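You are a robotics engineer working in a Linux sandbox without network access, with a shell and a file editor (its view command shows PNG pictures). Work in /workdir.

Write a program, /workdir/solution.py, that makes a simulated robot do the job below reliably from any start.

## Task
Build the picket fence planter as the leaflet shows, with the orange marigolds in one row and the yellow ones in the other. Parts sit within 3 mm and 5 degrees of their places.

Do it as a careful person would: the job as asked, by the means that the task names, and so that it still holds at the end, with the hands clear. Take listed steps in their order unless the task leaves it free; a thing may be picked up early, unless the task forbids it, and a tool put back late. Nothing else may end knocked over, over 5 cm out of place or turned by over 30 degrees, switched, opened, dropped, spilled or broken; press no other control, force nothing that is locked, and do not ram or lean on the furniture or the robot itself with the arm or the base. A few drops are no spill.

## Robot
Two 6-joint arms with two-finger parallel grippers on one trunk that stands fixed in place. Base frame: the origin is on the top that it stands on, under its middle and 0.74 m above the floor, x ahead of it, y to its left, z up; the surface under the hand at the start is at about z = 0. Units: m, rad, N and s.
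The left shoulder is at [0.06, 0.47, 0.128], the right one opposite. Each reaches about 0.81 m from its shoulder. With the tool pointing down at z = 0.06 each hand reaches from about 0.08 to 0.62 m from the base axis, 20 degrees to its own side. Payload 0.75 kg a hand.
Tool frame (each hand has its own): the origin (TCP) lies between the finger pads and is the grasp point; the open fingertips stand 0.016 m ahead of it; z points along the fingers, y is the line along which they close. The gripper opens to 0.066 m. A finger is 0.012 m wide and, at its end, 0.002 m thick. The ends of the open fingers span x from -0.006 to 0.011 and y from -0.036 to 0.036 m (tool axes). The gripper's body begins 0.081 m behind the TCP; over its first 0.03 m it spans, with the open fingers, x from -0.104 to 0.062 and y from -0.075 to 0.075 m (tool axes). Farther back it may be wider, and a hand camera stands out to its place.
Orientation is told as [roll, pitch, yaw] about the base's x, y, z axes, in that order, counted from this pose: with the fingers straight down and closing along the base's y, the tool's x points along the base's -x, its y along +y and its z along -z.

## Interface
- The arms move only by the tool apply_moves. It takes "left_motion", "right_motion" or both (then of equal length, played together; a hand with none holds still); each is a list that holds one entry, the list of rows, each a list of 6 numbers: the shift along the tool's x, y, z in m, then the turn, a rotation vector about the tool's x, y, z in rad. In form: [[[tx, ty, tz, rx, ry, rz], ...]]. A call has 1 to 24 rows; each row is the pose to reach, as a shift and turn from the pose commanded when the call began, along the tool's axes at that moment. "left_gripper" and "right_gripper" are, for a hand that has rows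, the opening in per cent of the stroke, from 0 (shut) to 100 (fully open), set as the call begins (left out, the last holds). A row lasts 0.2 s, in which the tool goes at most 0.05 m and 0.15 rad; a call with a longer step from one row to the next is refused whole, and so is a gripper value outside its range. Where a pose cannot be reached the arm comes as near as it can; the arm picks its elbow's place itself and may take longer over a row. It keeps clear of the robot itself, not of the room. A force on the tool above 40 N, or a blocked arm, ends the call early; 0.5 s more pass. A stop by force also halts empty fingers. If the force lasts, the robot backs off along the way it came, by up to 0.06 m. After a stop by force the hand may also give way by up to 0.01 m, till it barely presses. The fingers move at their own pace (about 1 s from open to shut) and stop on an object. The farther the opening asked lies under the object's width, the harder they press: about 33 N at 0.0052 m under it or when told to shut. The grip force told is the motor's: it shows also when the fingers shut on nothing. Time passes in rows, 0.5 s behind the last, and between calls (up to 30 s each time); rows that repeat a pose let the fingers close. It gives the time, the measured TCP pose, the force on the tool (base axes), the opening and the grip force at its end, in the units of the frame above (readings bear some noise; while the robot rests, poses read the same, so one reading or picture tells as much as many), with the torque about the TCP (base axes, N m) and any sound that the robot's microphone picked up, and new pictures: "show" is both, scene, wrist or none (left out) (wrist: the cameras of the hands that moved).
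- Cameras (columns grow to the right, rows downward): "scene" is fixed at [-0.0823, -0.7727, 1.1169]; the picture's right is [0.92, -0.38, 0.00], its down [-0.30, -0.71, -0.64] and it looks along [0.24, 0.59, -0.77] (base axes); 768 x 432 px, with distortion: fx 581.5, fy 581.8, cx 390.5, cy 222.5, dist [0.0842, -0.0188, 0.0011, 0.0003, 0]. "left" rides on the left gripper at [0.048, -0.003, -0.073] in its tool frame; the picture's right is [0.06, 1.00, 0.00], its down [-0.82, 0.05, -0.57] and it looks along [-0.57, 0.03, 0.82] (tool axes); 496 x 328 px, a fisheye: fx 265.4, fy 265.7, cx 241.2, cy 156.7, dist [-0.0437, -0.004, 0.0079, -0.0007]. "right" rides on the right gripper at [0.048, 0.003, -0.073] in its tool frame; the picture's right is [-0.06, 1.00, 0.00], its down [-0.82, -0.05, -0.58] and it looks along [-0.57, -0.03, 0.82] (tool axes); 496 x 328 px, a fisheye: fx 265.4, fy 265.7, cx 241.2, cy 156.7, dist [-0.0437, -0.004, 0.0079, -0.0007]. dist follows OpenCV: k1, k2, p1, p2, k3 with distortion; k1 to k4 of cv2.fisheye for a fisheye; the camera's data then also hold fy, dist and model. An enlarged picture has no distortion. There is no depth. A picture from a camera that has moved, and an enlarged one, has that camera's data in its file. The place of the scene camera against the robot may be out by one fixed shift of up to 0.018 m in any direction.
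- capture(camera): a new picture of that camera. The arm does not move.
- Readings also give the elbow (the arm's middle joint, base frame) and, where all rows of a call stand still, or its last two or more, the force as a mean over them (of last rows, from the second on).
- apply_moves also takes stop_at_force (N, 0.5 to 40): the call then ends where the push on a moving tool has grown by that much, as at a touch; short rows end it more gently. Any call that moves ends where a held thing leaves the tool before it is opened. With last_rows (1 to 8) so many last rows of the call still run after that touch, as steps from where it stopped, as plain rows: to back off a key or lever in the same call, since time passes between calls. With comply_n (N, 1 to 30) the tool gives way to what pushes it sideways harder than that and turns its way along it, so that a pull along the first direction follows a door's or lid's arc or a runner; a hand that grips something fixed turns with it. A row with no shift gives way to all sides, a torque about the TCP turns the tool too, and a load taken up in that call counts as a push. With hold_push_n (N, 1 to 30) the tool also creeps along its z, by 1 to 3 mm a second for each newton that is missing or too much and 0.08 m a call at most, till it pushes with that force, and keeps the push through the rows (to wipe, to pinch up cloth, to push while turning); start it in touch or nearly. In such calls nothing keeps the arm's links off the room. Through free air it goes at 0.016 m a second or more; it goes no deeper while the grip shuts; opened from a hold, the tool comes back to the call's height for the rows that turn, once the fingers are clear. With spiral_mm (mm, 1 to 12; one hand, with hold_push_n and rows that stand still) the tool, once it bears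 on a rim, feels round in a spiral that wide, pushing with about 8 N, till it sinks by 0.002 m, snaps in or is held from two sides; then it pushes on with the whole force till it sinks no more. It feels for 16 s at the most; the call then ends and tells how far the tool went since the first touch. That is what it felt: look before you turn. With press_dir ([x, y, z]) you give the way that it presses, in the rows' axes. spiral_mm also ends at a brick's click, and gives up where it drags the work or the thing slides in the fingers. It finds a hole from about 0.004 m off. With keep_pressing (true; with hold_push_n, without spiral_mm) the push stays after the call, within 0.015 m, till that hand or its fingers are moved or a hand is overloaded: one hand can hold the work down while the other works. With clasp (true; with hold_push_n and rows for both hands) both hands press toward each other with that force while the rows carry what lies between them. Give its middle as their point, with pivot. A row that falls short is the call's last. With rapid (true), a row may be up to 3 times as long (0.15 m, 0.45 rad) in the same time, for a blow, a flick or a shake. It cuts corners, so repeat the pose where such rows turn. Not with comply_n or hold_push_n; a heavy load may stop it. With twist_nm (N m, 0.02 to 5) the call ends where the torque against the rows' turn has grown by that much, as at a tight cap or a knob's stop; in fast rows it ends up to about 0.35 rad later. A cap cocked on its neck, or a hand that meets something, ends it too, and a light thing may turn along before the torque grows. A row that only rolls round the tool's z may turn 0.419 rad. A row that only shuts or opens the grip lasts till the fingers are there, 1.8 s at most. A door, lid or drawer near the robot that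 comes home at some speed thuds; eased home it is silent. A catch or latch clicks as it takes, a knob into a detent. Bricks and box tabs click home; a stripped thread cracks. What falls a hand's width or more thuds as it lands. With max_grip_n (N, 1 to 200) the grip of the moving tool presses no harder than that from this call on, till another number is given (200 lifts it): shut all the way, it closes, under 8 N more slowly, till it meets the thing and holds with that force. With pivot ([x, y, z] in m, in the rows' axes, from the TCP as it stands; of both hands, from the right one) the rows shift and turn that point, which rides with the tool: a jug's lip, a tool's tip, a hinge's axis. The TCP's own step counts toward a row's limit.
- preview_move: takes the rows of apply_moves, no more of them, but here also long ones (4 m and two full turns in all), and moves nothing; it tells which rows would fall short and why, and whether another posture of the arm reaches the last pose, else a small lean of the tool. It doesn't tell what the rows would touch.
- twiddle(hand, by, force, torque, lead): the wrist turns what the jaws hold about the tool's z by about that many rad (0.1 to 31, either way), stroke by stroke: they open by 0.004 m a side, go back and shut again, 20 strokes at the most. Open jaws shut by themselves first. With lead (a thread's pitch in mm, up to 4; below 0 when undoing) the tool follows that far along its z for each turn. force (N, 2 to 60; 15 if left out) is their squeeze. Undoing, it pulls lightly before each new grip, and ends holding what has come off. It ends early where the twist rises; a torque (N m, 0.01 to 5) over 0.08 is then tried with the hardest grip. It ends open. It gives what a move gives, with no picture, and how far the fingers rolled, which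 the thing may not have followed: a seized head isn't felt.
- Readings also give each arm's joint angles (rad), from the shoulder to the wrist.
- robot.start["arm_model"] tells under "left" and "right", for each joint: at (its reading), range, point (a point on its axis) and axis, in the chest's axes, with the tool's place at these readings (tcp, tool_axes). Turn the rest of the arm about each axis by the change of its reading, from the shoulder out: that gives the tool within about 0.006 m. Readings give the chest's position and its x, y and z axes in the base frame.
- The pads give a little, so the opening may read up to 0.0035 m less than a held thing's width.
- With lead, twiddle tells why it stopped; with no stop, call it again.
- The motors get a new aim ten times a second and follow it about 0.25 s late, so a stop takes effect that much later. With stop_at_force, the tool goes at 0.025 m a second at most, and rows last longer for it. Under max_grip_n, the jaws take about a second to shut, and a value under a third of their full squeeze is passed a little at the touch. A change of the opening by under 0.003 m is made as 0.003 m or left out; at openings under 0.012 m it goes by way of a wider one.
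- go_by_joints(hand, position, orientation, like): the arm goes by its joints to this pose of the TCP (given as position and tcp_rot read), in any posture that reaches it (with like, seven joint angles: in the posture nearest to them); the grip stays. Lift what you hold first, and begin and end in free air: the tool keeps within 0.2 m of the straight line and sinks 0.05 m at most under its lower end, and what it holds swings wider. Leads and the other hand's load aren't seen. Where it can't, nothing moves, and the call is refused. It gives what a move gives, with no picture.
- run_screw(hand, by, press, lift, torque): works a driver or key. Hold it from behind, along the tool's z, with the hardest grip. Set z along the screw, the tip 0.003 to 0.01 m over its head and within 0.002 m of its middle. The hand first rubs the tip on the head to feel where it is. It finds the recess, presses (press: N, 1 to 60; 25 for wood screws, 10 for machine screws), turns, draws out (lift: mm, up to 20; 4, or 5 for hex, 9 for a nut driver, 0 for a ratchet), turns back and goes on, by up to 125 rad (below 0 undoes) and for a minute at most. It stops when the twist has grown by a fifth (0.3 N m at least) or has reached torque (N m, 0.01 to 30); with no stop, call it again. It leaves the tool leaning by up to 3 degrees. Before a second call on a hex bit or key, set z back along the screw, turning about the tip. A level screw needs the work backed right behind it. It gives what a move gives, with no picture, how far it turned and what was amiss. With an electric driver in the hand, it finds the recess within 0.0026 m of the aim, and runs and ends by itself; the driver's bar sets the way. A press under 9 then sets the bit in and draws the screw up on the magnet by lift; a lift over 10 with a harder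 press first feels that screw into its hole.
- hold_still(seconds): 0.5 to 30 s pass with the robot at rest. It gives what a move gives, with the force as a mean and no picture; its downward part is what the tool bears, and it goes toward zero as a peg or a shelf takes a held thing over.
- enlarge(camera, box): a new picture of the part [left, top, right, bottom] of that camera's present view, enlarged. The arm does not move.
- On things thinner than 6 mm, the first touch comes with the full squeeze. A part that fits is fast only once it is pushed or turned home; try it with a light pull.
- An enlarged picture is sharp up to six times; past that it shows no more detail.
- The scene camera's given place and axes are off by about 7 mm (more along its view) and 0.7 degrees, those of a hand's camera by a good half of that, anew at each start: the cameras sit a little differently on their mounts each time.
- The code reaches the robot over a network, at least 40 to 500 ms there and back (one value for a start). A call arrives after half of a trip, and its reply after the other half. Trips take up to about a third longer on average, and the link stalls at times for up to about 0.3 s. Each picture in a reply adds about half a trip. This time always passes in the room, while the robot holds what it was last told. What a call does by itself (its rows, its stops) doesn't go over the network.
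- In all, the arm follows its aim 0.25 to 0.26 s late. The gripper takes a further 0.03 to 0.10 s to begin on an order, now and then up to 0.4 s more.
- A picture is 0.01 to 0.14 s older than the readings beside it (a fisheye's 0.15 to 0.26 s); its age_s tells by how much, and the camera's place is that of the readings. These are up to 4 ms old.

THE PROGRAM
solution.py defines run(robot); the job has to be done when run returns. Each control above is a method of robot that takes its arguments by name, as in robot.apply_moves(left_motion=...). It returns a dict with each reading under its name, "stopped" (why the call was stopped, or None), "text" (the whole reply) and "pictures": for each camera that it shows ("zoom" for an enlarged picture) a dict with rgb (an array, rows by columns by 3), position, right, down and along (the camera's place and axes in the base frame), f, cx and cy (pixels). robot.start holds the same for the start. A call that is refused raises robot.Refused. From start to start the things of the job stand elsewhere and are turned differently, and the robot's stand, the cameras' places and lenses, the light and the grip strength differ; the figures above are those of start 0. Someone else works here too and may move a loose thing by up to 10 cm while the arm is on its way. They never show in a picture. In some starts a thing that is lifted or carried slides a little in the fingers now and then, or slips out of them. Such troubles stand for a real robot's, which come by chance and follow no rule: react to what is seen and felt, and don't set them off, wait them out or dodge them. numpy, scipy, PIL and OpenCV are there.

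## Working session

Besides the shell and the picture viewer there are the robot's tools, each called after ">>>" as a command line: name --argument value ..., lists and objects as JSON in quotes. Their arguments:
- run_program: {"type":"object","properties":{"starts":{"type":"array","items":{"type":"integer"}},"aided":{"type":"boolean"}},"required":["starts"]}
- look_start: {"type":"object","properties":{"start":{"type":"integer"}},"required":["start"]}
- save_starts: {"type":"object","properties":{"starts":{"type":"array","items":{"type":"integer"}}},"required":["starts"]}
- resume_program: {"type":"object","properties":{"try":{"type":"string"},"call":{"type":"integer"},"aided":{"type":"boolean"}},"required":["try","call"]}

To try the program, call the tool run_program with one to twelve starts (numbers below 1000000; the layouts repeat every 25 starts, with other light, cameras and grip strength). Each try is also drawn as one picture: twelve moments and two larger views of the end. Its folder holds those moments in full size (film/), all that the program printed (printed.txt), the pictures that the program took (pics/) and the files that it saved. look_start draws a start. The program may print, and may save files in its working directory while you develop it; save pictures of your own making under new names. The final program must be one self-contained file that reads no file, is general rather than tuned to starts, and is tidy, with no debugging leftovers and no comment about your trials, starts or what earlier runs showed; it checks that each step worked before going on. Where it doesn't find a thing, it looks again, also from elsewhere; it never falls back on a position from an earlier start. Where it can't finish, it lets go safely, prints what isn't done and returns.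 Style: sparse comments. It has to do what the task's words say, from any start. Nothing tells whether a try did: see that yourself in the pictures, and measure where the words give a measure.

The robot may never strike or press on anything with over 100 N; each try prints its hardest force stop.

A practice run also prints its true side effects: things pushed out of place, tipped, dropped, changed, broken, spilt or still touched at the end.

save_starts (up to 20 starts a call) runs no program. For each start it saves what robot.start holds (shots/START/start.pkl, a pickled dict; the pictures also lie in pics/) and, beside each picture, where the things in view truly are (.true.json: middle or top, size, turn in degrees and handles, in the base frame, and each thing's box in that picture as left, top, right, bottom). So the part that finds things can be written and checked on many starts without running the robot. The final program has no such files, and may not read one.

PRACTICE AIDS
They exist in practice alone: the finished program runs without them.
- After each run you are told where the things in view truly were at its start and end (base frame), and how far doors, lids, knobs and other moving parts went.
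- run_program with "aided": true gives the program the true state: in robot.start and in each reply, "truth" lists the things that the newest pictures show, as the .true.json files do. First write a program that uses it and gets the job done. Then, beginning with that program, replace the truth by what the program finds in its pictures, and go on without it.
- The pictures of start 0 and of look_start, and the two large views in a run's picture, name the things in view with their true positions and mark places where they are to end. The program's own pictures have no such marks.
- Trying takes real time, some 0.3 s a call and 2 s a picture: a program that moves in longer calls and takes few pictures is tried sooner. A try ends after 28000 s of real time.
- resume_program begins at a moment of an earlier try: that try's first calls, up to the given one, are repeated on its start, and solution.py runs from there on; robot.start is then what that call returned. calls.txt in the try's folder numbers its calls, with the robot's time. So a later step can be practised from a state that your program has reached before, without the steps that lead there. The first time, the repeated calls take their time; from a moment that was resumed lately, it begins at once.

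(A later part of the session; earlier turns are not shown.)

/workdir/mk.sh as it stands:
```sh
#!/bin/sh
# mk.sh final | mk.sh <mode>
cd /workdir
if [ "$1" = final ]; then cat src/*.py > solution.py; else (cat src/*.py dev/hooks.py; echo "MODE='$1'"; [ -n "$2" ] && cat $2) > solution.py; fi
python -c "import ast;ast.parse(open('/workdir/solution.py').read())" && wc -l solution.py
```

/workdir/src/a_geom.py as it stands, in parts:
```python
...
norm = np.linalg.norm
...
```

```bash
cd /workdir && sed -n 110,400p src/e_scene.py; head -30 src/a_geom.py
```

```text
        A = adjoint(inv(seen))
        jitter = A @ np.diag(np.repeat([0.2 * MM, 0.0006], 3) ** 2) @ A.T + np.diag(np.repeat([0.1 * MM, 0.001], 3) ** 2)
        self.marks.append(Mark(look.arm, look.q, thing.parent, seen, fit.info @ np.linalg.inv(np.eye(6) + jitter @ fit.info)))

    def adjust(self, rounds=1):
        """Fits the arms' errors and the landmarks' places to all the marks; returns how well each agrees."""
        spots = list(dict.fromkeys(mark.spot for mark in self.marks))
        stiff = np.diag(np.r_[Arm.SPREAD, Arm.SPREAD, np.ones(3 * len(spots))] ** -2)
        weights = np.array([mark.weight for mark in self.marks])
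        for _ in range(rounds):
            J, miss = np.zeros((len(self.marks), 6, len(stiff))), np.zeros((len(self.marks), 6))
            for k, (arm, q, spot, seen, _) in enumerate(self.marks):
                flange = arm.chain.forward(q + arm.offsets)
                back = inv(flange @ arm.mount @ seen)
                first, place_at = 18 * self.arms.index(arm), 36 + 3 * spots.index(spot)
                J[k, :, first:first + 18] = np.hstack([
                    adjoint(back @ pose(arm.chain.shoulder)),
                    adjoint(back @ pose(flange[:3, 3])) @ arm.chain.jacobian(q + arm.offsets), adjoint(inv(seen))])
                J[k, [0, 1, 5], place_at + np.arange(3)] = -1
                miss[k] = untwist(back @ inv(arm.stand) @ spot.pose)
            errors = np.r_[self.arms[0].errors, self.arms[1].errors, np.zeros(3 * len(spots))]
            trust = np.ones(len(J))
            for power in (0.5, 0.5, 0.5, 0.5, 1, 1, 1, 1):
                weighted = ((weights * trust[:, None, None]) @ J).reshape(-1, len(stiff)).T
                step = np.linalg.solve(weighted @ J.reshape(-1, len(stiff)) + stiff, weighted @ miss.ravel() - stiff @ errors)
                left = miss - J @ step
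                trust = (1 + np.einsum("ki,kij,kj->k", left, weights, left) / 20) ** -power
            for arm, new in zip(self.arms, (errors + step)[:36].reshape(2, 18)):
                arm.calibrate(new)
            for spot, move in zip(spots, step[36:].reshape(-1, 3)):
                spot.pose = spot.pose @ flat(*move)
        return trust

    def spot_block(self, look):
        """Finds the block by its colour in one picture, which needs no calibration."""
        sight, fits = self.sight(look, self.things), []
        eye = sight.camera[:3, 3]
        for blob in look.view.blobs("green", 1 + 2 * int(look.view.f / 70)):
            rays = look.view.rays(blob) @ sight.camera[:3, :3].T
            if rays[:, 2].max() > -0.35 or not look.view.inside(blob).all():
                continue
            outline = eye + rays * (BLOCK_TOP / 2 - eye[2]) / rays[:, 2:]
            (x, y), sides, angle = cv2.minAreaRect((outline[:, :2] / MM).astype(np.float32))
            if 120 < max(sides) < 230 and 45 < min(sides) < 125:
                guess = flat(x * MM, y * MM, (angle + 90 * (sides[1] > sides[0])) * DEG)
                if self.block.known:
                    guess = nearest(guess, HALF_TURNS, self.block.pose)
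                fit = fit_edges([sight], BLOCK.shape, guess, vec(6 * MM, 6 * MM, 12 * MM, 0.06, 0.06, 0.08), 20 * MM)
                fits.append(fit_edges([sight], BLOCK.shape, fit.pose, (8 * MM, 0.05)))
        fit = max(fits, key=lambda f: f.share * f.count, default=None)
        if fit is None or fit.share < 0.6 or fit.count < 160:
            return False
        if not self.block.known:
            self.block.put(level(fit.pose))
        self.mark(look, self.block, fit)
        self.adjust(3)
        return True


def nearest(T, turns, goal):
    return min((T @ turn for turn in turns), key=lambda option: norm(option[:3, :3] - goal[:3, :3]))


class Survey:
    """Finds things in a set of overview pictures."""

    def __init__(self, scene, looks, ignored=()):
        self.scene, self.looks, self.plans = scene, looks, {}
        self.sights = [scene.sight(look, scene.things) for look in looks]
        self.clear = [self.clear_pixels(sight._replace(blockers=[*sight.blockers, *ignored])) for sight in self.sights]

    @staticmethod
    def clear_pixels(sight):
        width, height = sight.view.size.astype(int)
        pixels = np.stack(np.meshgrid(np.arange(1.5, width, 4), np.arange(1.5, height, 4)), axis=-1)
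        seen = in_sight(sight, place(sight.camera, sight.view.rays(pixels.reshape(-1, 2))))
        return cv2.resize(seen.reshape(pixels.shape[:2]).astype(np.float32), (width, height))

    def plan(self, colour, z):
        """From above: the share of the pictures that show this colour at the height z."""
        if (colour, z) not in self.plans:
            total = np.zeros((*GRID.shape[:2], 2), np.float32)
            for sight, clear in zip(self.sights, self.clear):
                points = place(inv(sight.camera), GRID + z * EZ)
                both = sample(np.dstack([sight.view.mask(colour) * clear, clear]), sight.view.project(points))
                total += both * ((sight.camera[2, 3] - z) / norm(points, axis=2, keepdims=True)) ** 2
            self.plans[colour, z] = total[..., 0] / (total[..., 1] + 0.1)
        return self.plans[colour, z]

    def places(self, patches, yaws):
        """The likeliest places of a thing with these patches of colour."""
        radius = 5 + int(max(norm(p[:, :2], axis=1).max() for _, group in patches for p in group) * MM / CELL)
        scores = []
        for yaw in yaws:
            layers = []
            for colour, group in patches:
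                stamp = np.zeros((2 * radius + 1,) * 2, np.uint8)
                for patch in group:
                    corners = place(flat(0, 0, yaw), patch)[:, 1::-1] * MM / CELL + radius
                    cv2.fillConvexPoly(stamp, cv2.convexHull(np.rint(corners * 16).astype(np.int32)), 1, shift=4)
                rim = cv2.dilate(stamp, np.ones((7, 7))) - stamp
                kernel = stamp / stamp.sum() - (colour != "table") * 0.8 * rim / rim.sum()
                layers.append(cv2.filter2D(self.plan(colour, round(group[0][0, 2]) * MM), -1, kernel))
            scores.append(np.prod(np.maximum(layers, 0), axis=0) ** (1 / len(layers)))
        best, turn = np.max(scores, axis=0), np.argmax(scores, axis=0)
        peaks = np.argwhere((best == ndimage.maximum_filter(best, 9)) & (best > 0.12))
        peaks = sorted(map(tuple, peaks), key=lambda cell: -best[cell])[:6]
        return [(best[cell], flat(*GRID[cell][:2], yaws[turn[cell]])) for cell in peaks]

    def fit(self, thing, *search):
        sights = [self.scene.sight(look, [thing]) for look in self.looks]
        points = thing.points(25 * MM)
        sights.sort(key=lambda s: -in_sight(s, points).mean() / norm(s.camera[:3, 3] - points.mean(axis=0)))
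        return fit_edges(sights[:5], thing.kind.shape, thing.pose, *search)

    def taken(self, thing):
        others = [t for t in self.scene.things if t.known and thing not in (t, t.parent)]
        middle = place(thing.pose, [4 * MM * EZ])
        return any(t.kind.hull.distance(place(inv(t.pose), middle))[0] < 0 for t in others)

    def find(self, thing):
        riders = [t for t in self.scene.things if t.parent is thing]
        patches = list(thing.kind.patches) + [(colour, [place(t.local, p * MM) / MM for p in group])
                                              for t in riders for colour, group in t.kind.patches[-1:]]
        found = []
        span = PI if thing.kind is LEAFLET else PI / 2
        for score, T in self.places(patches, np.arange(-span, span, 5 * DEG) + (0 if thing.last is None else yaw_of(thing.last))):
            thing.put(T)
            if not self.taken(thing) and score > 0.75 * max([f[1] for f in found], default=0):
                fit = self.fit(thing, ON_TABLE * 1.5, 18 * MM)
                found.append((fit.share + score, score, level(fit.pose)))
        merit, score, T = max(found, key=lambda f: f[0], default=(0, 0, None))
        thing.parent = None
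        if merit > (score + 0.5 if thing.kind.grips else 0.6):
            thing.put(T)

    def attitudes(self, part):
        """Poses of any attitude in which a part fills the space that shows its colour; the likeliest first."""
        hull, step = part.kind.hull, vec(CELL, CELL, 6 * MM)
        volume = np.dstack([self.plan(part.kind.patches[0][0], k * step[2]) for k in range(18)])
        volume *= np.exp(-(norm(GRID - part.last[:3, 3] * (1, 1, 0), axis=2, keepdims=True) / 0.4) ** 2)
        half = (hull.high - hull.low) / 2
        inner, outer = rng.uniform(-1, 1, (2, 150, 3)) * np.array([half, half + 14 * MM * (half > 10 * MM)])[:, None]
        outer = outer[(np.abs(outer) > half + 3 * MM).any(axis=1)]

        def cells(middles, turns, points):
            spots = middles[:, None] + points @ turns.inv().as_matrix()
            return tuple(np.clip(np.rint((spots - GRID[0, 0]) / step).astype(int), 0, np.array(volume.shape) - 1).T)

        for _ in range(3):
            weights = volume.ravel().astype(float) ** 6 + 1e-12
            seeds = np.unravel_index(rng.choice(volume.size, 4000, p=weights / weights.sum()), volume.shape)
            middles = GRID[0, 0] + np.transpose(seeds) * step
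            turns = Rotation.from_euler("xyz", rng.uniform(-1, 1, (4000, 3)) * (PI, 0.5, PI))
            for size in np.geomspace(1, 0.1, 10):
                sunk = np.maximum(np.abs(turns.as_matrix()[:, 2]) @ half - middles[:, 2] - 2 * MM, 0)
                score = volume[cells(middles, turns, inner)].mean(axis=0) - volume[cells(middles, turns, outer)].mean(axis=0)
                best = np.argsort(20 * sunk - score)[:50].repeat(30)
                jumps = size * rng.normal(size=(len(best), 6)) * (np.arange(len(best)) % 30 > 0)[:, None]
                middles, turns = middles[best] + 12 * MM * jumps[:, :3], turns[best] * Rotation.from_rotvec(0.25 * jumps[:, 3:])
            yield pose(middles[0], turns[0].as_matrix())
            volume[cells(middles, turns, inner)] = 0

    def find_fallen(self, part):
        """Finds a panel or the block, however it lies."""
        pivot, fits = pose(part.kind.hull.middle), []
        for T in self.attitudes(part):
            for roll, slide in itertools.product(np.arange(0, 2 * PI, PI / 2 if part.kind is BLOCK else PI), (0, 10, -10)):
                part.put(T @ pose(slide * MM * EX, rot(EX * roll)) @ inv(pivot))
                for spread, reach in ((vec(5 * MM, 4 * MM, 5 * MM, 0.15, 0.05, 0.05), 15 * MM), ((2 * MM, 0.03), 6 * MM)):
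                    fit = self.fit(part, spread, reach, pivot)
                    part.put(fit.pose)
                if fit.share > 0.42 and fit.count > 200 and not self.taken(part):
                    fits.append(fit)
            if any(fit.share > 0.55 for fit in fits):
                break
        part.parent = None
        if fits:
            part.put(max(fits, key=lambda f: f.share * f.count ** 0.3 * (1 + 0.05 * f.pose[2, 2])).pose)

    def hearts(self, colour):
        """Places where the sight lines of flower heads meet, the best supported first."""
        lines = []
        for sight in self.sights:
            for blob in sight.view.blobs(colour, 3):
                centre, radius = cv2.minEnclosingCircle(blob)
                if radius > 3.5:
                    lines.append((sight.camera[:3, 3], sight.camera[:3, :3] @ sight.view.rays(centre), radius / sight.view.f))
        if not lines:
            return
        eyes, rays, sizes = map(np.array, zip(*lines))
        across = np.eye(3) - rays[:, :, None] * rays[:, None]

        def meet(index):
            low = 0.002 * np.outer(EZ, EZ)
            return np.linalg.solve(across[index].sum(axis=0) + low,
                                   np.einsum("kij,kj->i", across[index], eyes[index]) + low @ EZ * 17 * MM)

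        points = np.array([meet([i, j]) for i in range(len(eyes)) for j in range(i + 1)])
        offsets = points[(points[:, 2] > 5 * MM) & (points[:, 2] < 0.2)][:, None] - eyes
        miss, radii = norm(cross(offsets, rays), axis=2), np.sum(offsets * rays, axis=2) * sizes
        support = np.exp(-0.5 * (miss / (4 * MM)) ** 2) * (radii > 9 * MM) * (radii < 32 * MM)
        while support.size and support.sum(axis=1).max() > 0.5:
            best = support.sum(axis=1).argmax()
            yield meet(np.flatnonzero(support[best] >= 0.3 * support[best].max()))
            support[:, miss[best] < 12 * MM] = 0
            support[best] = 0

    @cached_property
    def thin_green(self):
        return [thin_green(sight.view, 9) for sight in self.sights]

    def stem_axis(self, flower, heart):
        shape = flower.kind.shape
        axes = np.array([heading(yaw) * np.cos(rise) + EZ * np.sin(rise) for rise in np.arange(-88, 90, 4) * DEG
                         for yaw in np.arange(0, 2 * PI, 2.5 * DEG / np.cos(rise))])
        axes = axes[heart[2] - shape.heart * axes[:, 2] > -5 * MM]
        points = heart - axes[:, None] * np.linspace(0.025, shape.heart - 5 * MM, 10)[:, None]
        green, count = 0, 0.3
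        for look, image, unhidden in zip(self.looks, self.thin_green, self.clear):
            sight = self.scene.sight(look, [flower])
            if in_sight(sight, heart[None])[0]:
                pixels = sight.view.project(place(inv(sight.camera), points))
                clear = sample(unhidden, pixels)
                green, count = green + sample(image, pixels) * clear, count + clear
        return axes[np.sqrt(green / count + np.zeros(points.shape[:2])).mean(axis=1).argmax()]

    def find_flowers(self, kind, least_share):
        for heart in self.hearts(kind.shape.colour):
            flower = next((f for f in self.scene.flowers if f.kind is kind and not f.known), None)
            if flower is None:
                break
            if any(shape.distance(place(inv(T), heart[None]))[0] < 6 * MM for shape, T, _ in self.scene.blockers([])):
                continue
            flower.put(stalk_pose(kind.shape, heart, self.stem_axis(flower, heart)))
            fit = self.fit(flower, (5 * MM, 0.06), 12 * MM)
            flower.parent = None
            if fit.share > least_share:
                flower.put(pose(fit.pose[:3, 3], frame(fit.pose[:3, 2], -EZ)))


def thin_green(view, width):
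    red, blue, _ = view.chroma
    green = np.clip(-blue - 1.5 * red, 0, None) * (red < 0.22)
    ridge = cv2.morphologyEx(green.astype(np.float32), cv2.MORPH_TOPHAT, np.ones((width, width)))
    return cv2.GaussianBlur(np.clip(ridge / 0.2 - 0.25, 0, 1), (0, 0), 1)
"""Builds the picket fence planter with two arms, guided by the hand cameras."""
import itertools
from collections import namedtuple
from functools import cache, cached_property

import cv2
import numpy as np
from scipy import ndimage
from scipy.spatial import ConvexHull
from scipy.spatial.transform import Rotation

PI = np.pi
MM = 0.001
DEG = PI / 180
EX, EY, EZ = np.eye(3)
DOWN = np.diag([-1.0, 1.0, -1.0])
PIXEL_ORIGIN = 0.5
norm = np.linalg.norm
Fit = namedtuple("Fit", "pose info share count")
Sight = namedtuple("Sight", "view camera blockers")
rng = np.random.default_rng(0)


# ---------------------------------------------------------------- geometry

def vec(*values):
    return np.array(values, float)


def unit(v):
```

```bash
cd /workdir && ./mk.sh final && cp -r src old/src9 && grep -n "open(\|pickle\|truth\|dbg" solution.py; python -m pyflakes solution.py 2>&1 | head -5
```

```text
2051 solution.py
1549:    def open(self, arm):
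1555:        self.open(arm)
1675:                self.open(arm)
1891:        self.open(arm)
python3.13: No module named pyflakes
```

>>> run_program --starts '[144,145,146,147,148,149,150,151,152,153,154,155]'

```text
start 144: the program ran to its end; ended at 1864 s after 932 calls; force stops 0; side effects: none; picture: runs/033_start144/film.png
truly, at the start (base frame, m): planter base middle [0.408, -0.088, 0.035], turned 144.0 degrees; stem block middle [0.149, -0.165, 0.018], turned -136.0 degrees; long fence panel middle [0.322, 0.228, 0.043], turned -89.0 degrees; long fence panel middle [0.378, 0.229, 0.043], turned -89.0 degrees; short fence panel middle [0.242, -0.405, 0.043], turned -82.0 degrees; short fence panel middle [0.298, -0.398, 0.043], turned -82.0 degrees; plastic marigold middle [0.536, 0.211, 0.012], turned 86.0 degrees; plastic marigold middle [0.177, -0.034, 0.01], turned 80.0 degrees; plastic marigold middle [0.239, 0.159, 0.011], turned 163.0 degrees; plastic marigold middle [0.468, -0.264, 0.01], turned 10.0 degrees; plastic marigold middle [0.445, -0.449, 0.011], turned -34.0 degrees; plastic marigold middle [0.394, -0.288, 0.01], turned 0.0 degrees; flower stand middle [0.295, 0.065, 0.02], turned 0.0 degrees; long panel holder middle [0.35, 0.229, 0.01], turned -89.0 degrees; flower stand middle [0.279, -0.281, 0.02], turned 0.0 degrees; short panel holder middle [0.27, -0.401, 0.01], turned -82.0 degrees
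truly, at the end (base frame, m): planter base middle [0.41, -0.089, 0.035], turned 144.0 degrees; stem block middle [0.41, -0.089, 0.03], turned -36.0 degrees; long fence panel middle [0.385, -0.123, 0.047], turned -36.0 degrees; long fence panel middle [0.434, -0.055, 0.047], turned 144.0 degrees; short fence panel middle [0.481, -0.14, 0.047], turned 54.0 degrees; short fence panel middle [0.338, -0.038, 0.047], turned 54.0 degrees; plastic marigold middle [0.432, -0.126, 0.067], turned 38.0 degrees; plastic marigold middle [0.388, -0.052, 0.082], turned -36.0 degrees; plastic marigold middle [0.352, -0.066, 0.067], turned 54.0 degrees; plastic marigold middle [0.47, -0.11, 0.082], turned -157.0 degrees; plastic marigold middle [0.39, -0.093, 0.067], turned 166.0 degrees; plastic marigold middle [0.429, -0.08, 0.082], turned -20.0 degrees; short panel holder middle [0.276, -0.4, 0.01], turned -82.0 degrees; flower stand middle [0.279, -0.281, 0.02], turned 0.0 degrees; long panel holder middle [0.351, 0.229, 0.01], turned -90.0 degrees
Setback: the two cameras do not agree on where the base and the stem block are

start 145: the program ran to its end; ended at 1337 s after 785 calls; force stops 0; side effects: none; picture: runs/033_start145/film.png
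truly, at the start (base frame, m): planter base middle [0.282, -0.049, 0.035], turned -94.0 degrees; stem block middle [0.175, -0.05, 0.018], turned -90.0 degrees; long fence panel middle [0.332, 0.277, 0.043], turned -77.0 degrees; long fence panel middle [0.386, 0.29, 0.043], turned -77.0 degrees; short fence panel middle [0.372, -0.326, 0.043], turned -69.0 degrees; short fence panel middle [0.424, -0.306, 0.043], turned -69.0 degrees; plastic marigold middle [0.229, 0.293, 0.011], turned -1.0 degrees; plastic marigold middle [0.176, 0.269, 0.01], turned 32.0 degrees; plastic marigold middle [0.055, 0.205, 0.012], turned 77.0 degrees; plastic marigold middle [0.097, -0.27, 0.01], turned 48.0 degrees; plastic marigold middle [0.036, -0.115, 0.011], turned 71.0 degrees; plastic marigold middle [0.399, -0.145, 0.01], turned -1.0 degrees; flower stand middle [0.198, 0.101, 0.02], turned -3.0 degrees; long panel holder middle [0.359, 0.283, 0.01], turned -77.0 degrees; flower stand middle [0.207, -0.239, 0.02], turned 5.0 degrees; short panel holder middle [0.398, -0.316, 0.01], turned -69.0 degrees
truly, at the end (base frame, m): planter base middle [0.282, -0.049, 0.035], turned -95.0 degrees; stem block middle [0.282, -0.05, 0.03], turned -94.0 degrees; long fence panel middle [0.323, -0.052, 0.047], turned -95.0 degrees; long fence panel middle [0.24, -0.046, 0.047], turned -95.0 degrees; short fence panel middle [0.288, 0.038, 0.047], turned -5.0 degrees; short fence panel middle [0.275, -0.136, 0.047], turned 175.0 degrees; plastic marigold middle [0.267, 0.012, 0.067], turned -27.0 degrees; plastic marigold middle [0.302, -0.017, 0.082], turned -49.0 degrees; plastic marigold middle [0.263, -0.088, 0.067], turned 71.0 degrees; plastic marigold middle [0.301, -0.063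, 0.082], turned -156.0 degrees; plastic marigold middle [0.264, -0.038, 0.067], turned 144.0 degrees; plastic marigold middle [0.294, -0.116, 0.082], turned -121.0 degrees; short panel holder middle [0.399, -0.315, 0.01], turned -69.0 degrees; long panel holder middle [0.36, 0.284, 0.01], turned -77.0 degrees; flower stand middle [0.207, -0.239, 0.02], turned 5.0 degrees; stock carton middle [0.62, -0.57, 0.055], turned -93.0 degrees
Setback: the stem block is not where it was

start 146: the program ran to its end; ended at 1645 s after 834 calls; force stops 0; side effects: none; picture: runs/033_start146/film.png
truly, at the start (base frame, m): planter base middle [0.406, -0.017, 0.035], turned 178.0 degrees; stem block middle [0.228, -0.029, 0.018], turned -82.0 degrees; long fence panel middle [0.295, 0.325, 0.043], turned -79.0 degrees; long fence panel middle [0.35, 0.336, 0.043], turned -79.0 degrees; short fence panel middle [0.373, -0.307, 0.043], turned -90.0 degrees; short fence panel middle [0.429, -0.307, 0.043], turned -90.0 degrees; plastic marigold middle [0.483, 0.238, 0.011], turned -141.0 degrees; plastic marigold middle [0.267, 0.089, 0.01], turned 110.0 degrees; plastic marigold middle [0.42, 0.142, 0.011], turned -8.0 degrees; plastic marigold middle [0.132, -0.063, 0.011], turned -156.0 degrees; plastic marigold middle [0.454, -0.151, 0.011], turned 43.0 degrees; plastic marigold middle [0.181, -0.278, 0.01], turned 13.0 degrees; long panel holder middle [0.323, 0.33, 0.01], turned -79.0 degrees; flower stand middle [0.295, -0.165, 0.02], turned 0.0 degrees; flower stand middle [0.271, 0.163, 0.02], turned 3.0 degrees; leaflet middle [0.658, -0.007, 0.133], turned -90.0 degrees
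truly, at the end (base frame, m): planter base middle [0.408, -0.016, 0.035], turned 178.0 degrees; stem block middle [0.408, -0.016, 0.03], turned -2.0 degrees; long fence panel middle [0.407, -0.059, 0.047], turned -2.0 degrees; long fence panel middle [0.409, 0.025, 0.047], turned -2.0 degrees; short fence panel middle [0.495, -0.019, 0.047], turned 88.0 degrees; short fence panel middle [0.321, -0.013, 0.047], turned 88.0 degrees; plastic marigold middle [0.444, -0.035, 0.067], turned 118.0 degrees; plastic marigold middle [0.469, -0.001, 0.082], turned -133.0 degrees; plastic marigold middle [0.397, -0.032, 0.067], turned 104.0 degrees; plastic marigold middle [0.369, 0.002, 0.082], turned 76.0 degrees; plastic marigold middle [0.347, -0.03, 0.067], turned 89.0 degrees; plastic marigold middle [0.423, 0.004, 0.082], turned 144.0 degrees; long panel holder middle [0.324, 0.33, 0.01], turned -78.0 degrees; short panel holder middle [0.405, -0.307, 0.01], turned -91.0 degrees; flower stand middle [0.271, 0.163, 0.02], turned 3.0 degrees; flower stand middle [0.295, -0.165, 0.02], turned 0.0 degrees

start 147: the program ran to its end; ended at 1352 s after 822 calls; force stops 0; side effects: none; picture: runs/033_start147/film.png
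truly, at the start (base frame, m): planter base middle [0.359, -0.012, 0.035], turned -100.0 degrees; stem block middle [0.231, 0.001, 0.018], turned -93.0 degrees; long fence panel middle [0.404, 0.318, 0.043], turned -65.0 degrees; long fence panel middle [0.454, 0.342, 0.043], turned -65.0 degrees; short fence panel middle [0.322, -0.28, 0.043], turned -90.0 degrees; short fence panel middle [0.378, -0.28, 0.043], turned -90.0 degrees; plastic marigold middle [0.453, 0.178, 0.012], turned 67.0 degrees; plastic marigold middle [0.268, 0.342, 0.01], turned -162.0 degrees; plastic marigold middle [0.103, 0.229, 0.011], turned -40.0 degrees; plastic marigold middle [0.216, -0.325, 0.011], turned -125.0 degrees; plastic marigold middle [0.11, -0.053, 0.011], turned 109.0 degrees; plastic marigold middle [0.482, -0.288, 0.011], turned -14.0 degrees; flower stand middle [0.295, 0.165, 0.02], turned 0.0 degrees; long panel holder middle [0.429, 0.33, 0.01], turned -65.0 degrees; flower stand middle [0.295, -0.165, 0.02], turned 0.0 degrees; short panel holder middle [0.35, -0.28, 0.01], turned -90.0 degrees
truly, at the end (base frame, m): planter base middle [0.359, -0.011, 0.035], turned -100.0 degrees; stem block middle [0.36, -0.012, 0.03], turned 80.0 degrees; long fence panel middle [0.401, -0.019, 0.047], turned 80.0 degrees; long fence panel middle [0.318, -0.005, 0.047], turned -100.0 degrees; short fence panel middle [0.375, 0.074, 0.047], turned 171.0 degrees; short fence panel middle [0.345, -0.098, 0.047], turned -10.0 degrees; plastic marigold middle [0.338, -0.045, 0.067], turned 72.0 degrees; plastic marigold middle [0.374, -0.026, 0.082], turned 95.0 degrees; plastic marigold middle [0.343, 0.004, 0.067], turned 80.0 degrees; plastic marigold middle [0.386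, 0.022, 0.082], turned 80.0 degrees; plastic marigold middle [0.351, 0.051, 0.067], turned -25.0 degrees; plastic marigold middle [0.365, -0.08, 0.082], turned -157.0 degrees; long panel holder middle [0.428, 0.33, 0.01], turned -65.0 degrees; short panel holder middle [0.352, -0.28, 0.01], turned -90.0 degrees; flower stand middle [0.295, 0.165, 0.02], turned 0.0 degrees; flower stand middle [0.295, -0.165, 0.02], turned 0.0 degrees
Setback: the short panel does not go in

start 148: the program ran to its end; ended at 1724 s after 950 calls; force stops 0; side effects: none; picture: runs/033_start148/film.png
truly, at the start (base frame, m): planter base middle [0.438, -0.046, 0.035], turned 179.0 degrees; stem block middle [0.215, -0.068, 0.018], turned -21.0 degrees; long fence panel middle [0.403, 0.334, 0.043], turned -51.0 degrees; long fence panel middle [0.447, 0.369, 0.043], turned -51.0 degrees; short fence panel middle [0.234, -0.269, 0.043], turned -97.0 degrees; short fence panel middle [0.29, -0.276, 0.043], turned -97.0 degrees; plastic marigold middle [0.279, 0.062, 0.011], turned -60.0 degrees; plastic marigold middle [0.184, 0.274, 0.011], turned -129.0 degrees; plastic marigold middle [0.251, 0.17, 0.051], turned 56.0 degrees; plastic marigold middle [0.442, -0.189, 0.01], turned -172.0 degrees; plastic marigold middle [0.435, -0.258, 0.011], turned -10.0 degrees; plastic marigold middle [0.435, -0.406, 0.011], turned -45.0 degrees; flower stand middle [0.306, 0.172, 0.02], turned -3.0 degrees; flower stand middle [0.295, -0.165, 0.02], turned 0.0 degrees; short panel holder middle [0.262, -0.273, 0.01], turned -97.0 degrees; long panel holder middle [0.425, 0.351, 0.01], turned -51.0 degrees
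truly, at the end (base frame, m): planter base middle [0.441, -0.046, 0.035], turned 178.0 degrees; stem block middle [0.442, -0.045, 0.03], turned 178.0 degrees; long fence panel middle [0.441, -0.087, 0.047], turned 178.0 degrees; long fence panel middle [0.442, -0.003, 0.047], turned -2.0 degrees; short fence panel middle [0.355, -0.043, 0.047], turned -92.0 degrees; short fence panel middle [0.529, -0.048, 0.047], turned -92.0 degrees; plastic marigold middle [0.507, -0.031, 0.067], turned -20.0 degrees; plastic marigold middle [0.478, -0.062, 0.082], turned -8.0 degrees; plastic marigold middle [0.457, -0.03, 0.067], turned -75.0 degrees; plastic marigold middle [0.377, -0.06, 0.082], turned -2.0 degrees; plastic marigold middle [0.407, -0.028, 0.067], turned 53.0 degrees; plastic marigold middle [0.427, -0.061, 0.082], turned 178.0 degrees; long panel holder middle [0.423, 0.35, 0.01], turned -51.0 degrees; short panel holder middle [0.256, -0.272, 0.01], turned -99.0 degrees; flower stand middle [0.306, 0.172, 0.02], turned -3.0 degrees; flower stand middle [0.295, -0.165, 0.02], turned 0.0 degrees
Setback: the stem block is not where it was
Setback: the right arm stopped: stopped in row 2 (right hand): the held thing left the tool; the commanded pose is now the measured one
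Setback: the left arm stopped: stopped in row 5 (left hand): the held thing left the tool; the commanded pose is now the measured one

start 149: the program ran to its end; ended at 1403 s after 839 calls; force stops 0; side effects: none; picture: runs/033_start149/film.png
truly, at the start (base frame, m): planter base middle [0.329, -0.146, 0.035], turned 134.0 degrees; stem block middle [0.164, -0.139, 0.018], turned -82.0 degrees; long fence panel middle [0.341, 0.184, 0.043], turned -58.0 degrees; long fence panel middle [0.389, 0.214, 0.043], turned -58.0 degrees; short fence panel middle [0.218, -0.419, 0.043], turned -102.0 degrees; short fence panel middle [0.272, -0.431, 0.043], turned -102.0 degrees; plastic marigold middle [0.198, 0.247, 0.011], turned -129.0 degrees; plastic marigold middle [0.381, 0.091, 0.018], turned -36.0 degrees; plastic marigold middle [0.132, 0.118, 0.012], turned 150.0 degrees; plastic marigold middle [0.054, -0.166, 0.011], turned -14.0 degrees; plastic marigold middle [0.481, -0.457, 0.011], turned -108.0 degrees; plastic marigold middle [0.052, -0.263, 0.011], turned 152.0 degrees; long panel holder middle [0.365, 0.199, 0.01], turned -58.0 degrees; flower stand middle [0.245, 0.015, 0.02], turned 0.0 degrees; leaflet middle [0.565, -0.152, 0.133], turned -87.0 degrees; flower stand middle [0.245, -0.315, 0.02], turned 0.0 degrees
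truly, at the end (base frame, m): planter base middle [0.326, -0.176, 0.035], turned 134.0 degrees; stem block middle [0.326, -0.177, 0.03], turned -46.0 degrees; long fence panel middle [0.295, -0.205, 0.047], turned -46.0 degrees; long fence panel middle [0.356, -0.147, 0.047], turned -46.0 degrees; short fence panel middle [0.385, -0.239, 0.047], turned -136.0 degrees; short fence panel middle [0.266, -0.113, 0.047], turned -136.0 degrees; plastic marigold middle [0.337, -0.216, 0.067], turned 68.0 degrees; plastic marigold middle [0.312, -0.135, 0.082], turned 116.0 degrees; plastic marigold middle [0.27, -0.146, 0.067], turned 42.0 degrees; plastic marigold middle [0.385, -0.21, 0.082], turned -124.0 degrees; plastic marigold middle [0.305, -0.177, 0.067], turned 173.0 degrees; plastic marigold middle [0.346, -0.171, 0.082], turned 149.0 degrees; short panel holder middle [0.248, -0.425, 0.01], turned -102.0 degrees; flower stand middle [0.245, -0.315, 0.02], turned 0.0 degrees; long panel holder middle [0.362, 0.197, 0.01], turned -57.0 degrees; stock carton middle [0.62, -0.67, 0.055], turned -93.0 degrees
Setback: the base is not where it was

start 150: the program ran to its end; ended at 1518 s after 826 calls; force stops 0; side effects: none; picture: runs/033_start150/film.png
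truly, at the start (base frame, m): planter base middle [0.284, -0.042, 0.035], turned -86.0 degrees; stem block middle [0.423, -0.112, 0.018], turned -125.0 degrees; long fence panel middle [0.17, 0.284, 0.043], turned -78.0 degrees; long fence panel middle [0.225, 0.295, 0.043], turned -78.0 degrees; short fence panel middle [0.302, -0.362, 0.043], turned -99.0 degrees; short fence panel middle [0.357, -0.371, 0.043], turned -99.0 degrees; plastic marigold middle [0.435, 0.203, 0.012], turned -24.0 degrees; plastic marigold middle [0.333, 0.332, 0.01], turned 48.0 degrees; plastic marigold middle [0.425, -0.004, 0.011], turned 156.0 degrees; plastic marigold middle [0.157, -0.287, 0.011], turned -119.0 degrees; plastic marigold middle [0.103, -0.039, 0.011], turned -169.0 degrees; plastic marigold middle [0.402, -0.249, 0.01], turned 142.0 degrees; flower stand middle [0.245, 0.115, 0.02], turned 0.0 degrees; flower stand middle [0.245, -0.215, 0.02], turned 0.0 degrees; long panel holder middle [0.197, 0.29, 0.01], turned -78.0 degrees; leaflet middle [0.605, -0.053, 0.133], turned -90.0 degrees
truly, at the end (base frame, m): planter base middle [0.285, -0.041, 0.035], turned -86.0 degrees; stem block middle [0.286, -0.04, 0.03], turned 94.0 degrees; long fence panel middle [0.243, -0.044, 0.047], turned -86.0 degrees; long fence panel middle [0.327, -0.038, 0.047], turned -86.0 degrees; short fence panel middle [0.291, -0.127, 0.047], turned -176.0 degrees; short fence panel middle [0.28, 0.046, 0.047], turned 4.0 degrees; plastic marigold middle [0.266, 0.024, 0.067], turned 3.0 degrees; plastic marigold middle [0.3, 0.002, 0.082], turned -23.0 degrees; plastic marigold middle [0.269, -0.08, 0.067], turned 62.0 degrees; plastic marigold middle [0.306, -0.103, 0.082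], turned 103.0 degrees; plastic marigold middle [0.269, -0.026, 0.067], turned 109.0 degrees; plastic marigold middle [0.304, -0.053, 0.082], turned 93.0 degrees; short panel holder middle [0.33, -0.367, 0.01], turned -100.0 degrees; long panel holder middle [0.198, 0.29, 0.01], turned -78.0 degrees; flower stand middle [0.245, -0.215, 0.02], turned 0.0 degrees; stock carton middle [0.62, -0.57, 0.055], turned -93.0 degrees

start 151: the program ran to its end; ended at 1628 s after 850 calls; force stops 0; side effects: none; picture: runs/033_start151/film.png
truly, at the start (base frame, m): planter base middle [0.454, -0.055, 0.035], turned 44.0 degrees; stem block middle [0.233, -0.079, 0.018], turned -15.0 degrees; long fence panel middle [0.47, 0.277, 0.043], turned -66.0 degrees; long fence panel middle [0.521, 0.299, 0.043], turned -66.0 degrees; short fence panel middle [0.354, -0.359, 0.043], turned -98.0 degrees; short fence panel middle [0.409, -0.366, 0.043], turned -98.0 degrees; plastic marigold middle [0.12, 0.051, 0.011], turned 158.0 degrees; plastic marigold middle [0.251, 0.038, 0.01], turned 67.0 degrees; plastic marigold middle [0.471, 0.111, 0.033], turned -98.0 degrees; plastic marigold middle [0.508, -0.231, 0.01], turned -163.0 degrees; plastic marigold middle [0.517, -0.285, 0.011], turned 23.0 degrees; plastic marigold middle [0.159, -0.212, 0.011], turned 57.0 degrees; flower stand middle [0.345, 0.115, 0.02], turned 0.0 degrees; flower stand middle [0.345, -0.215, 0.02], turned 0.0 degrees; long panel holder middle [0.495, 0.288, 0.01], turned -66.0 degrees; short panel holder middle [0.382, -0.362, 0.01], turned -98.0 degrees
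truly, at the end (base frame, m): planter base middle [0.457, -0.052, 0.035], turned 44.0 degrees; stem block middle [0.458, -0.052, 0.03], turned 44.0 degrees; long fence panel middle [0.486, -0.082, 0.047], turned -136.0 degrees; long fence panel middle [0.428, -0.022, 0.047], turned -136.0 degrees; short fence panel middle [0.394, -0.112, 0.047], turned -46.0 degrees; short fence panel middle [0.52, 0.008, 0.047], turned 134.0 degrees; plastic marigold middle [0.494, 0.003, 0.067], turned 54.0 degrees; plastic marigold middle [0.495, -0.04, 0.082], turned -23.0 degrees; plastic marigold middle [0.456, -0.032, 0.067], turned 25.0 degrees; plastic marigold middle [0.428, -0.109, 0.082], turned -161.0 degrees; plastic marigold middle [0.421, -0.065, 0.067], turned 23.0 degrees; plastic marigold middle [0.46, -0.071, 0.082], turned -154.0 degrees; short panel holder middle [0.385, -0.362, 0.01], turned -99.0 degrees; flower stand middle [0.345, -0.215, 0.02], turned 0.0 degrees; long panel holder middle [0.493, 0.287, 0.01], turned -66.0 degrees; flower stand middle [0.345, 0.115, 0.02], turned 0.0 degrees

start 152: the program ran to its end; ended at 1416 s after 834 calls; force stops 0; side effects: none; picture: runs/033_start152/film.png
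truly, at the start (base frame, m): planter base middle [0.398, -0.065, 0.035], turned 131.0 degrees; stem block middle [0.09, -0.106, 0.018], turned -166.0 degrees; long fence panel middle [0.322, 0.26, 0.043], turned -90.0 degrees; long fence panel middle [0.378, 0.26, 0.043], turned -90.0 degrees; short fence panel middle [0.34, -0.324, 0.043], turned -89.0 degrees; short fence panel middle [0.396, -0.323, 0.043], turned -89.0 degrees; plastic marigold middle [0.145, 0.214, 0.011], turned -11.0 degrees; plastic marigold middle [0.191, 0.013, 0.01], turned -22.0 degrees; plastic marigold middle [0.478, 0.218, 0.011], turned -71.0 degrees; plastic marigold middle [0.274, -0.145, 0.01], turned 154.0 degrees; plastic marigold middle [0.471, -0.433, 0.011], turned -78.0 degrees; plastic marigold middle [0.527, -0.133, 0.01], turned 152.0 degrees; flower stand middle [0.295, 0.115, 0.02], turned 0.0 degrees; long panel holder middle [0.35, 0.26, 0.01], turned -90.0 degrees; flower stand middle [0.295, -0.215, 0.02], turned 0.0 degrees; short panel holder middle [0.368, -0.324, 0.01], turned -89.0 degrees
truly, at the end (base frame, m): planter base middle [0.399, -0.065, 0.035], turned 131.0 degrees; stem block middle [0.4, -0.065, 0.03], turned 131.0 degrees; long fence panel middle [0.367, -0.092, 0.047], turned 131.0 degrees; long fence panel middle [0.432, -0.037, 0.047], turned -49.0 degrees; short fence panel middle [0.343, 0.002, 0.047], turned -139.0 degrees; short fence panel middle [0.456, -0.13, 0.047], turned 41.0 degrees; plastic marigold middle [0.348, -0.03, 0.067], turned 40.0 degrees; plastic marigold middle [0.457, -0.102, 0.082], turned -85.0 degrees; plastic marigold middle [0.376, -0.067, 0.067], turned 113.0 degrees; plastic marigold middle [0.419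, -0.062, 0.082], turned -174.0 degrees; plastic marigold middle [0.414, -0.105, 0.067], turned 128.0 degrees; plastic marigold middle [0.387, -0.023, 0.082], turned 123.0 degrees; short panel holder middle [0.368, -0.324, 0.01], turned -89.0 degrees; long panel holder middle [0.35, 0.26, 0.01], turned -90.0 degrees; flower stand middle [0.295, -0.215, 0.02], turned 0.0 degrees; stock carton middle [0.67, -0.57, 0.055], turned -93.0 degrees

start 153: the program ran to its end; ended at 1765 s after 899 calls; force stops 0; side effects: none; picture: runs/033_start153/film.png
truly, at the start (base frame, m): planter base middle [0.4, -0.05, 0.035], turned -90.0 degrees; stem block middle [0.293, -0.055, 0.018], turned -83.0 degrees; long fence panel middle [0.283, 0.291, 0.043], turned -105.0 degrees; long fence panel middle [0.337, 0.277, 0.043], turned -105.0 degrees; short fence panel middle [0.347, -0.367, 0.043], turned -89.0 degrees; short fence panel middle [0.403, -0.366, 0.043], turned -89.0 degrees; plastic marigold middle [0.19, -0.085, 0.012], turned -53.0 degrees; plastic marigold middle [0.6, 0.204, 0.011], turned -45.0 degrees; plastic marigold middle [0.476, -0.101, 0.018], turned 86.0 degrees; plastic marigold middle [0.237, -0.327, 0.011], turned 170.0 degrees; plastic marigold middle [0.459, -0.345, 0.02], turned 113.0 degrees; plastic marigold middle [0.408, -0.108, 0.023], turned -175.0 degrees; flower stand middle [0.345, 0.115, 0.02], turned 0.0 degrees; flower stand middle [0.371, -0.2, 0.02], turned -5.0 degrees; short panel holder middle [0.375, -0.367, 0.01], turned -89.0 degrees; long panel holder middle [0.31, 0.284, 0.01], turned -105.0 degrees
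truly, at the end (base frame, m): planter base middle [0.404, -0.049, 0.035], turned -90.0 degrees; stem block middle [0.404, -0.048, 0.03], turned -91.0 degrees; long fence panel middle [0.362, -0.048, 0.047], turned -90.0 degrees; long fence panel middle [0.447, -0.049, 0.047], turned -90.0 degrees; short fence panel middle [0.404, 0.039, 0.047], turned 180.0 degrees; short fence panel middle [0.405, -0.135, 0.047], turned 0.0 degrees; plastic marigold middle [0.39, 0.016, 0.067], turned 86.0 degrees; plastic marigold middle [0.422, -0.109, 0.082], turned 57.0 degrees; plastic marigold middle [0.389, -0.037, 0.067], turned 137.0 degrees; plastic marigold middle [0.423, -0.063, 0.082], turned 99.0 degrees; plastic marigold middle [0.384, -0.083, 0.067], turned 118.0 degrees; plastic marigold middle [0.422, -0.008, 0.082], turned -111.0 degrees; short panel holder middle [0.378, -0.367, 0.01], turned -89.0 degrees; long panel holder middle [0.31, 0.284, 0.01], turned -105.0 degrees; flower stand middle [0.371, -0.2, 0.02], turned -5.0 degrees; flower stand middle [0.345, 0.115, 0.02], turned 0.0 degrees

start 154: the program ran to its end; ended at 1441 s after 807 calls; force stops 0; side effects: none; picture: runs/033_start154/film.png
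truly, at the start (base frame, m): planter base middle [0.388, -0.158, 0.035], turned -86.0 degrees; stem block middle [0.239, -0.129, 0.018], turned -107.0 degrees; long fence panel middle [0.336, 0.177, 0.043], turned -126.0 degrees; long fence panel middle [0.381, 0.144, 0.043], turned -126.0 degrees; short fence panel middle [0.456, -0.432, 0.043], turned -79.0 degrees; short fence panel middle [0.511, -0.42, 0.043], turned -79.0 degrees; plastic marigold middle [0.493, 0.048, 0.011], turned 119.0 degrees; plastic marigold middle [0.528, -0.227, 0.011], turned 21.0 degrees; plastic marigold middle [0.548, -0.103, 0.012], turned -163.0 degrees; plastic marigold middle [0.092, -0.221, 0.011], turned -12.0 degrees; plastic marigold middle [0.509, -0.326, 0.011], turned -129.0 degrees; plastic marigold middle [0.241, -0.5, 0.01], turned 69.0 degrees; flower stand middle [0.345, 0.015, 0.02], turned 0.0 degrees; long panel holder middle [0.359, 0.161, 0.01], turned -126.0 degrees; flower stand middle [0.345, -0.315, 0.02], turned 0.0 degrees; short panel holder middle [0.484, -0.426, 0.01], turned -79.0 degrees
truly, at the end (base frame, m): planter base middle [0.39, -0.158, 0.035], turned -86.0 degrees; stem block middle [0.389, -0.157, 0.03], turned 94.0 degrees; long fence panel middle [0.347, -0.162, 0.047], turned -86.0 degrees; long fence panel middle [0.432, -0.155, 0.047], turned -86.0 degrees; short fence panel middle [0.383, -0.071, 0.047], turned -176.0 degrees; short fence panel middle [0.396, -0.245, 0.047], turned 4.0 degrees; plastic marigold middle [0.369, -0.146, 0.067], turned 94.0 degrees; plastic marigold middle [0.41, -0.168, 0.082], turned 94.0 degrees; plastic marigold middle [0.365, -0.095, 0.067], turned 97.0 degrees; plastic marigold middle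 [0.411, -0.216, 0.082], turned 75.0 degrees; plastic marigold middle [0.376, -0.194, 0.067], turned 131.0 degrees; plastic marigold middle [0.405, -0.121, 0.082], turned 59.0 degrees; flower stand middle [0.345, -0.315, 0.02], turned 0.0 degrees; short panel holder middle [0.485, -0.426, 0.01], turned -79.0 degrees; long panel holder middle [0.359, 0.16, 0.01], turned -126.0 degrees

start 155: the program ran to its end; ended at 1297 s after 791 calls; force stops 0; side effects: none; picture: runs/033_start155/film.png
truly, at the start (base frame, m): planter base middle [0.298, -0.054, 0.035], turned -77.0 degrees; stem block middle [0.141, -0.027, 0.018], turned -71.0 degrees; long fence panel middle [0.272, 0.26, 0.043], turned -90.0 degrees; long fence panel middle [0.328, 0.26, 0.043], turned -90.0 degrees; short fence panel middle [0.268, -0.367, 0.043], turned -88.0 degrees; short fence panel middle [0.324, -0.365, 0.043], turned -88.0 degrees; plastic marigold middle [0.205, 0.188, 0.011], turned 152.0 degrees; plastic marigold middle [0.391, 0.169, 0.011], turned 146.0 degrees; plastic marigold middle [0.126, 0.213, 0.011], turned 105.0 degrees; plastic marigold middle [0.449, -0.122, 0.011], turned 6.0 degrees; plastic marigold middle [0.337, -0.451, 0.011], turned 39.0 degrees; plastic marigold middle [0.062, -0.229, 0.01], turned -12.0 degrees; flower stand middle [0.245, 0.115, 0.02], turned 0.0 degrees; long panel holder middle [0.3, 0.26, 0.01], turned -90.0 degrees; flower stand middle [0.245, -0.215, 0.02], turned 0.0 degrees; leaflet middle [0.594, 0.038, 0.133], turned -90.0 degrees
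truly, at the end (base frame, m): planter base middle [0.3, -0.054, 0.035], turned -77.0 degrees; stem block middle [0.301, -0.055, 0.03], turned 103.0 degrees; long fence panel middle [0.341, -0.045, 0.047], turned 103.0 degrees; long fence panel middle [0.259, -0.064, 0.047], turned 103.0 degrees; short fence panel middle [0.319, -0.139, 0.047], turned -167.0 degrees; short fence panel middle [0.281, 0.031, 0.047], turned -167.0 degrees; plastic marigold middle [0.271, 0.001, 0.067], turned -33.0 degrees; plastic marigold middle [0.307, -0.012, 0.082], turned -45.0 degrees; plastic marigold middle [0.295, -0.097, 0.067], turned 103.0 degrees; plastic marigold middle [0.332, -0.115, 0.082], turned -167.0 degrees; plastic marigold middle [0.283, -0.048, 0.067], turned 98.0 degrees; plastic marigold middle [0.322, -0.065, 0.082], turned 74.0 degrees; short panel holder middle [0.297, -0.365, 0.01], turned -88.0 degrees; long panel holder middle [0.3, 0.26, 0.01], turned -90.0 degrees; flower stand middle [0.245, -0.215, 0.02], turned 0.0 degrees; stock carton middle [0.62, -0.57, 0.055], turned -93.0 degrees
```

```bash
cd /workdir/dev && cat > m33.py <<'EOF'
import numpy as np
# base, block, 2 long, 2 short (x y), base yaw, block yaw, flowers (x y z)
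D={
144:("410 -89 410 -89 385 -123 434 -55 481 -140 338 -38",144,-36,"432 -126 67 388 -52 82 352 -66 67 470 -110 82 390 -93 67 429 -80 82"),
145:("282 -49 282 -50 323 -52 240 -46 288 38 275 -136",-95,-94,"267 12 67 302 -17 82 263 -88 67 301 -63 82 264 -38 67 294 -116 82"),
146:("408 -16 408 -16 407 -59 409 25 495 -19 321 -13",178,-2,"444 -35 67 469 -1 82 397 -32 67 369 2 82 347 -30 67 423 4 82"),
147:("359 -11 360 -12 401 -19 318 -5 375 74 345 -98",-100,80,"338 -45 67 374 -26 82 343 4 67 386 22 82 351 51 67 365 -80 82"),
148:("441 -46 442 -45 441 -87 442 -3 355 -43 529 -48",178,178,"507 -31 67 478 -62 82 457 -30 67 377 -60 82 407 -28 67 427 -61 82"),
149:("326 -176 326 -177 295 -205 356 -147 385 -239 266 -113",134,-46,"337 -216 67 312 -135 82 270 -146 67 385 -210 82 305 -177 67 346 -171 82"),
150:("285 -41 286 -40 243 -44 327 -38 291 -127 280 46",-86,94,"266 24 67 300 2 82 269 -80 67 306 -103 82 269 -26 67 304 -53 82"),
151:("457 -52 458 -52 486 -82 428 -22 394 -112 520 8",44,44,"494 3 67 495 -40 82 456 -32 67 428 -109 82 421 -65 67 460 -71 82"),
152:("399 -65 400 -65 367 -92 432 -37 343 2 456 -130",131,131,"348 -30 67 457 -102 82 376 -67 67 419 -62 82 414 -105 67 387 -23 82"),
153:("404 -49 404 -48 362 -48 447 -49 404 39 405 -135",-90,-91,"390 16 67 422 -109 82 389 -37 67 423 -63 82 384 -83 67 422 -8 82"),
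154:("390 -158 389 -157 347 -162 432 -155 383 -71 396 -245",-86,94,"369 -146 67 410 -168 82 365 -95 67 411 -216 82 376 -194 67 405 -121 82"),
155:("300 -54 301 -55 341 -45 259 -64 319 -139 281 31",-77,103,"271 1 67 307 -12 82 295 -97 67 332 -115 82 283 -48 67 322 -65 82"),
}
H=np.array([(62.5,17.5),(12.5,17.5),(-37.5,17.5)]);H=np.vstack([H,-H])
def go(D):
  A=[]
  for s,(p,yb,yk,f) in D.items():
    P=np.array(p.split(),float).reshape(-1,2);F=np.array(f.split(),float).reshape(-1,3)
    d=P[4]-P[5];y=np.degrees(np.arctan2(d[1],d[0]));w=lambda a:(a-yk+90)%180-90
    y=yk+np.clip(np.mean([w(y),w(yb),0]),-.5,.5);c,n=np.cos(np.radians(y)),np.sin(np.radians(y));R=np.array([[c,-n],[n,c]])
    mid=P[[0,2,3,4,5]].mean(0);L=np.abs((P-mid)@R)-[(0,0),(0,0),(0,42),(0,42),(87,0),(87,0)]
    k=np.clip(mid,P[1]-.5,P[1]+.5)*.5+P[1]*.5
    G=(F[:,:2]-k)@R;i=np.linalg.norm(G[:,None]-H,axis=2).argmin(1);E=G-H[i];e=np.linalg.norm(E,axis=1);o=F[:,2]>75
    print(s,'block/panels max %.1f'%np.linalg.norm(L,axis=1).max(),'rows ok',len(set(i[o]//3))==1 and len(set(i))==6,'orange',e[o].round(1),'yellow',e[~o].round(1),E[e>3].round(1).tolist());A+=list(e[o])
  print(np.mean(A),np.std(A))
if __name__=='__main__': go(D)
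EOF
python m33.py; cat ../runs/033_start*/printed.txt | sort | uniq -c
```

```text
144 block/panels max 1.1 rows ok True orange [1.9 1.6 2.4] yellow [2.2 3.2 2.9] [[2.2, 2.3]]
145 block/panels max 1.1 rows ok True orange [3.3 2.8 2.6] yellow [2.9 2.7 2.4] [[3.3, 0.1]]
146 block/panels max 0.8 rows ok True orange [2.1 2.2 3.7] yellow [0.9 2.4 2.6] [[1.8, 3.2]]
147 block/panels max 1.0 rows ok True orange [1.5 2.5 3.7] yellow [2.1 1.8 2.9] [[-3.7, 0.6]]
148 block/panels max 1.1 rows ok True orange [2.  1.9 2.2] yellow [2.5 2.8 2.6] []
149 block/panels max 1.1 rows ok True orange [2.6 3.3 2.9] yellow [2.1 2.3 2.9] [[2.5, 2.2]]
150 block/panels max 1.1 rows ok True orange [3.7 2.1 1.5] yellow [3.6 2.2 3.3] [[2.9, -2.1], [3.7, 0.4], [2.9, -1.8]]
151 block/panels max 1.0 rows ok True orange [2.4 3.4 2.4] yellow [3.4 1.9 2.4] [[1.7, -3.0], [1.6, -3.0]]
152 block/panels max 0.8 rows ok True orange [3.4 2.3 2.4] yellow [2.6 2.4 3. ] [[-3.1, -1.4]]
153 block/panels max 1.4 rows ok True orange [2.  2.6 2.9] yellow [3.2 2.6 3.5] [[-1.6, 2.7], [-2.5, -2.4]]
154 block/panels max 1.3 rows ok True orange [2.4 2.3 2.6] yellow [1.9 2.6 2.4] []
155 block/panels max 1.3 rows ok True orange [3.4 3.2 2.4] yellow [1.8 3.5 2.6] [[2.8, 1.9], [-2.4, -2.5], [-3.2, 0.5]]
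2.5714534190940492 0.6124824520257156
      1 Setback: the base is not where it was
      1 Setback: the left arm stopped: stopped in row 5 (left hand): the held thing left the tool; the commanded pose is now the measured one
      1 Setback: the right arm stopped: stopped in row 2 (right hand): the held thing left the tool; the commanded pose is now the measured one
      1 Setback: the short panel does not go in
      2 Setback: the stem block is not where it was
      1 Setback: the two cameras do not agree on where the base and the stem block are
```

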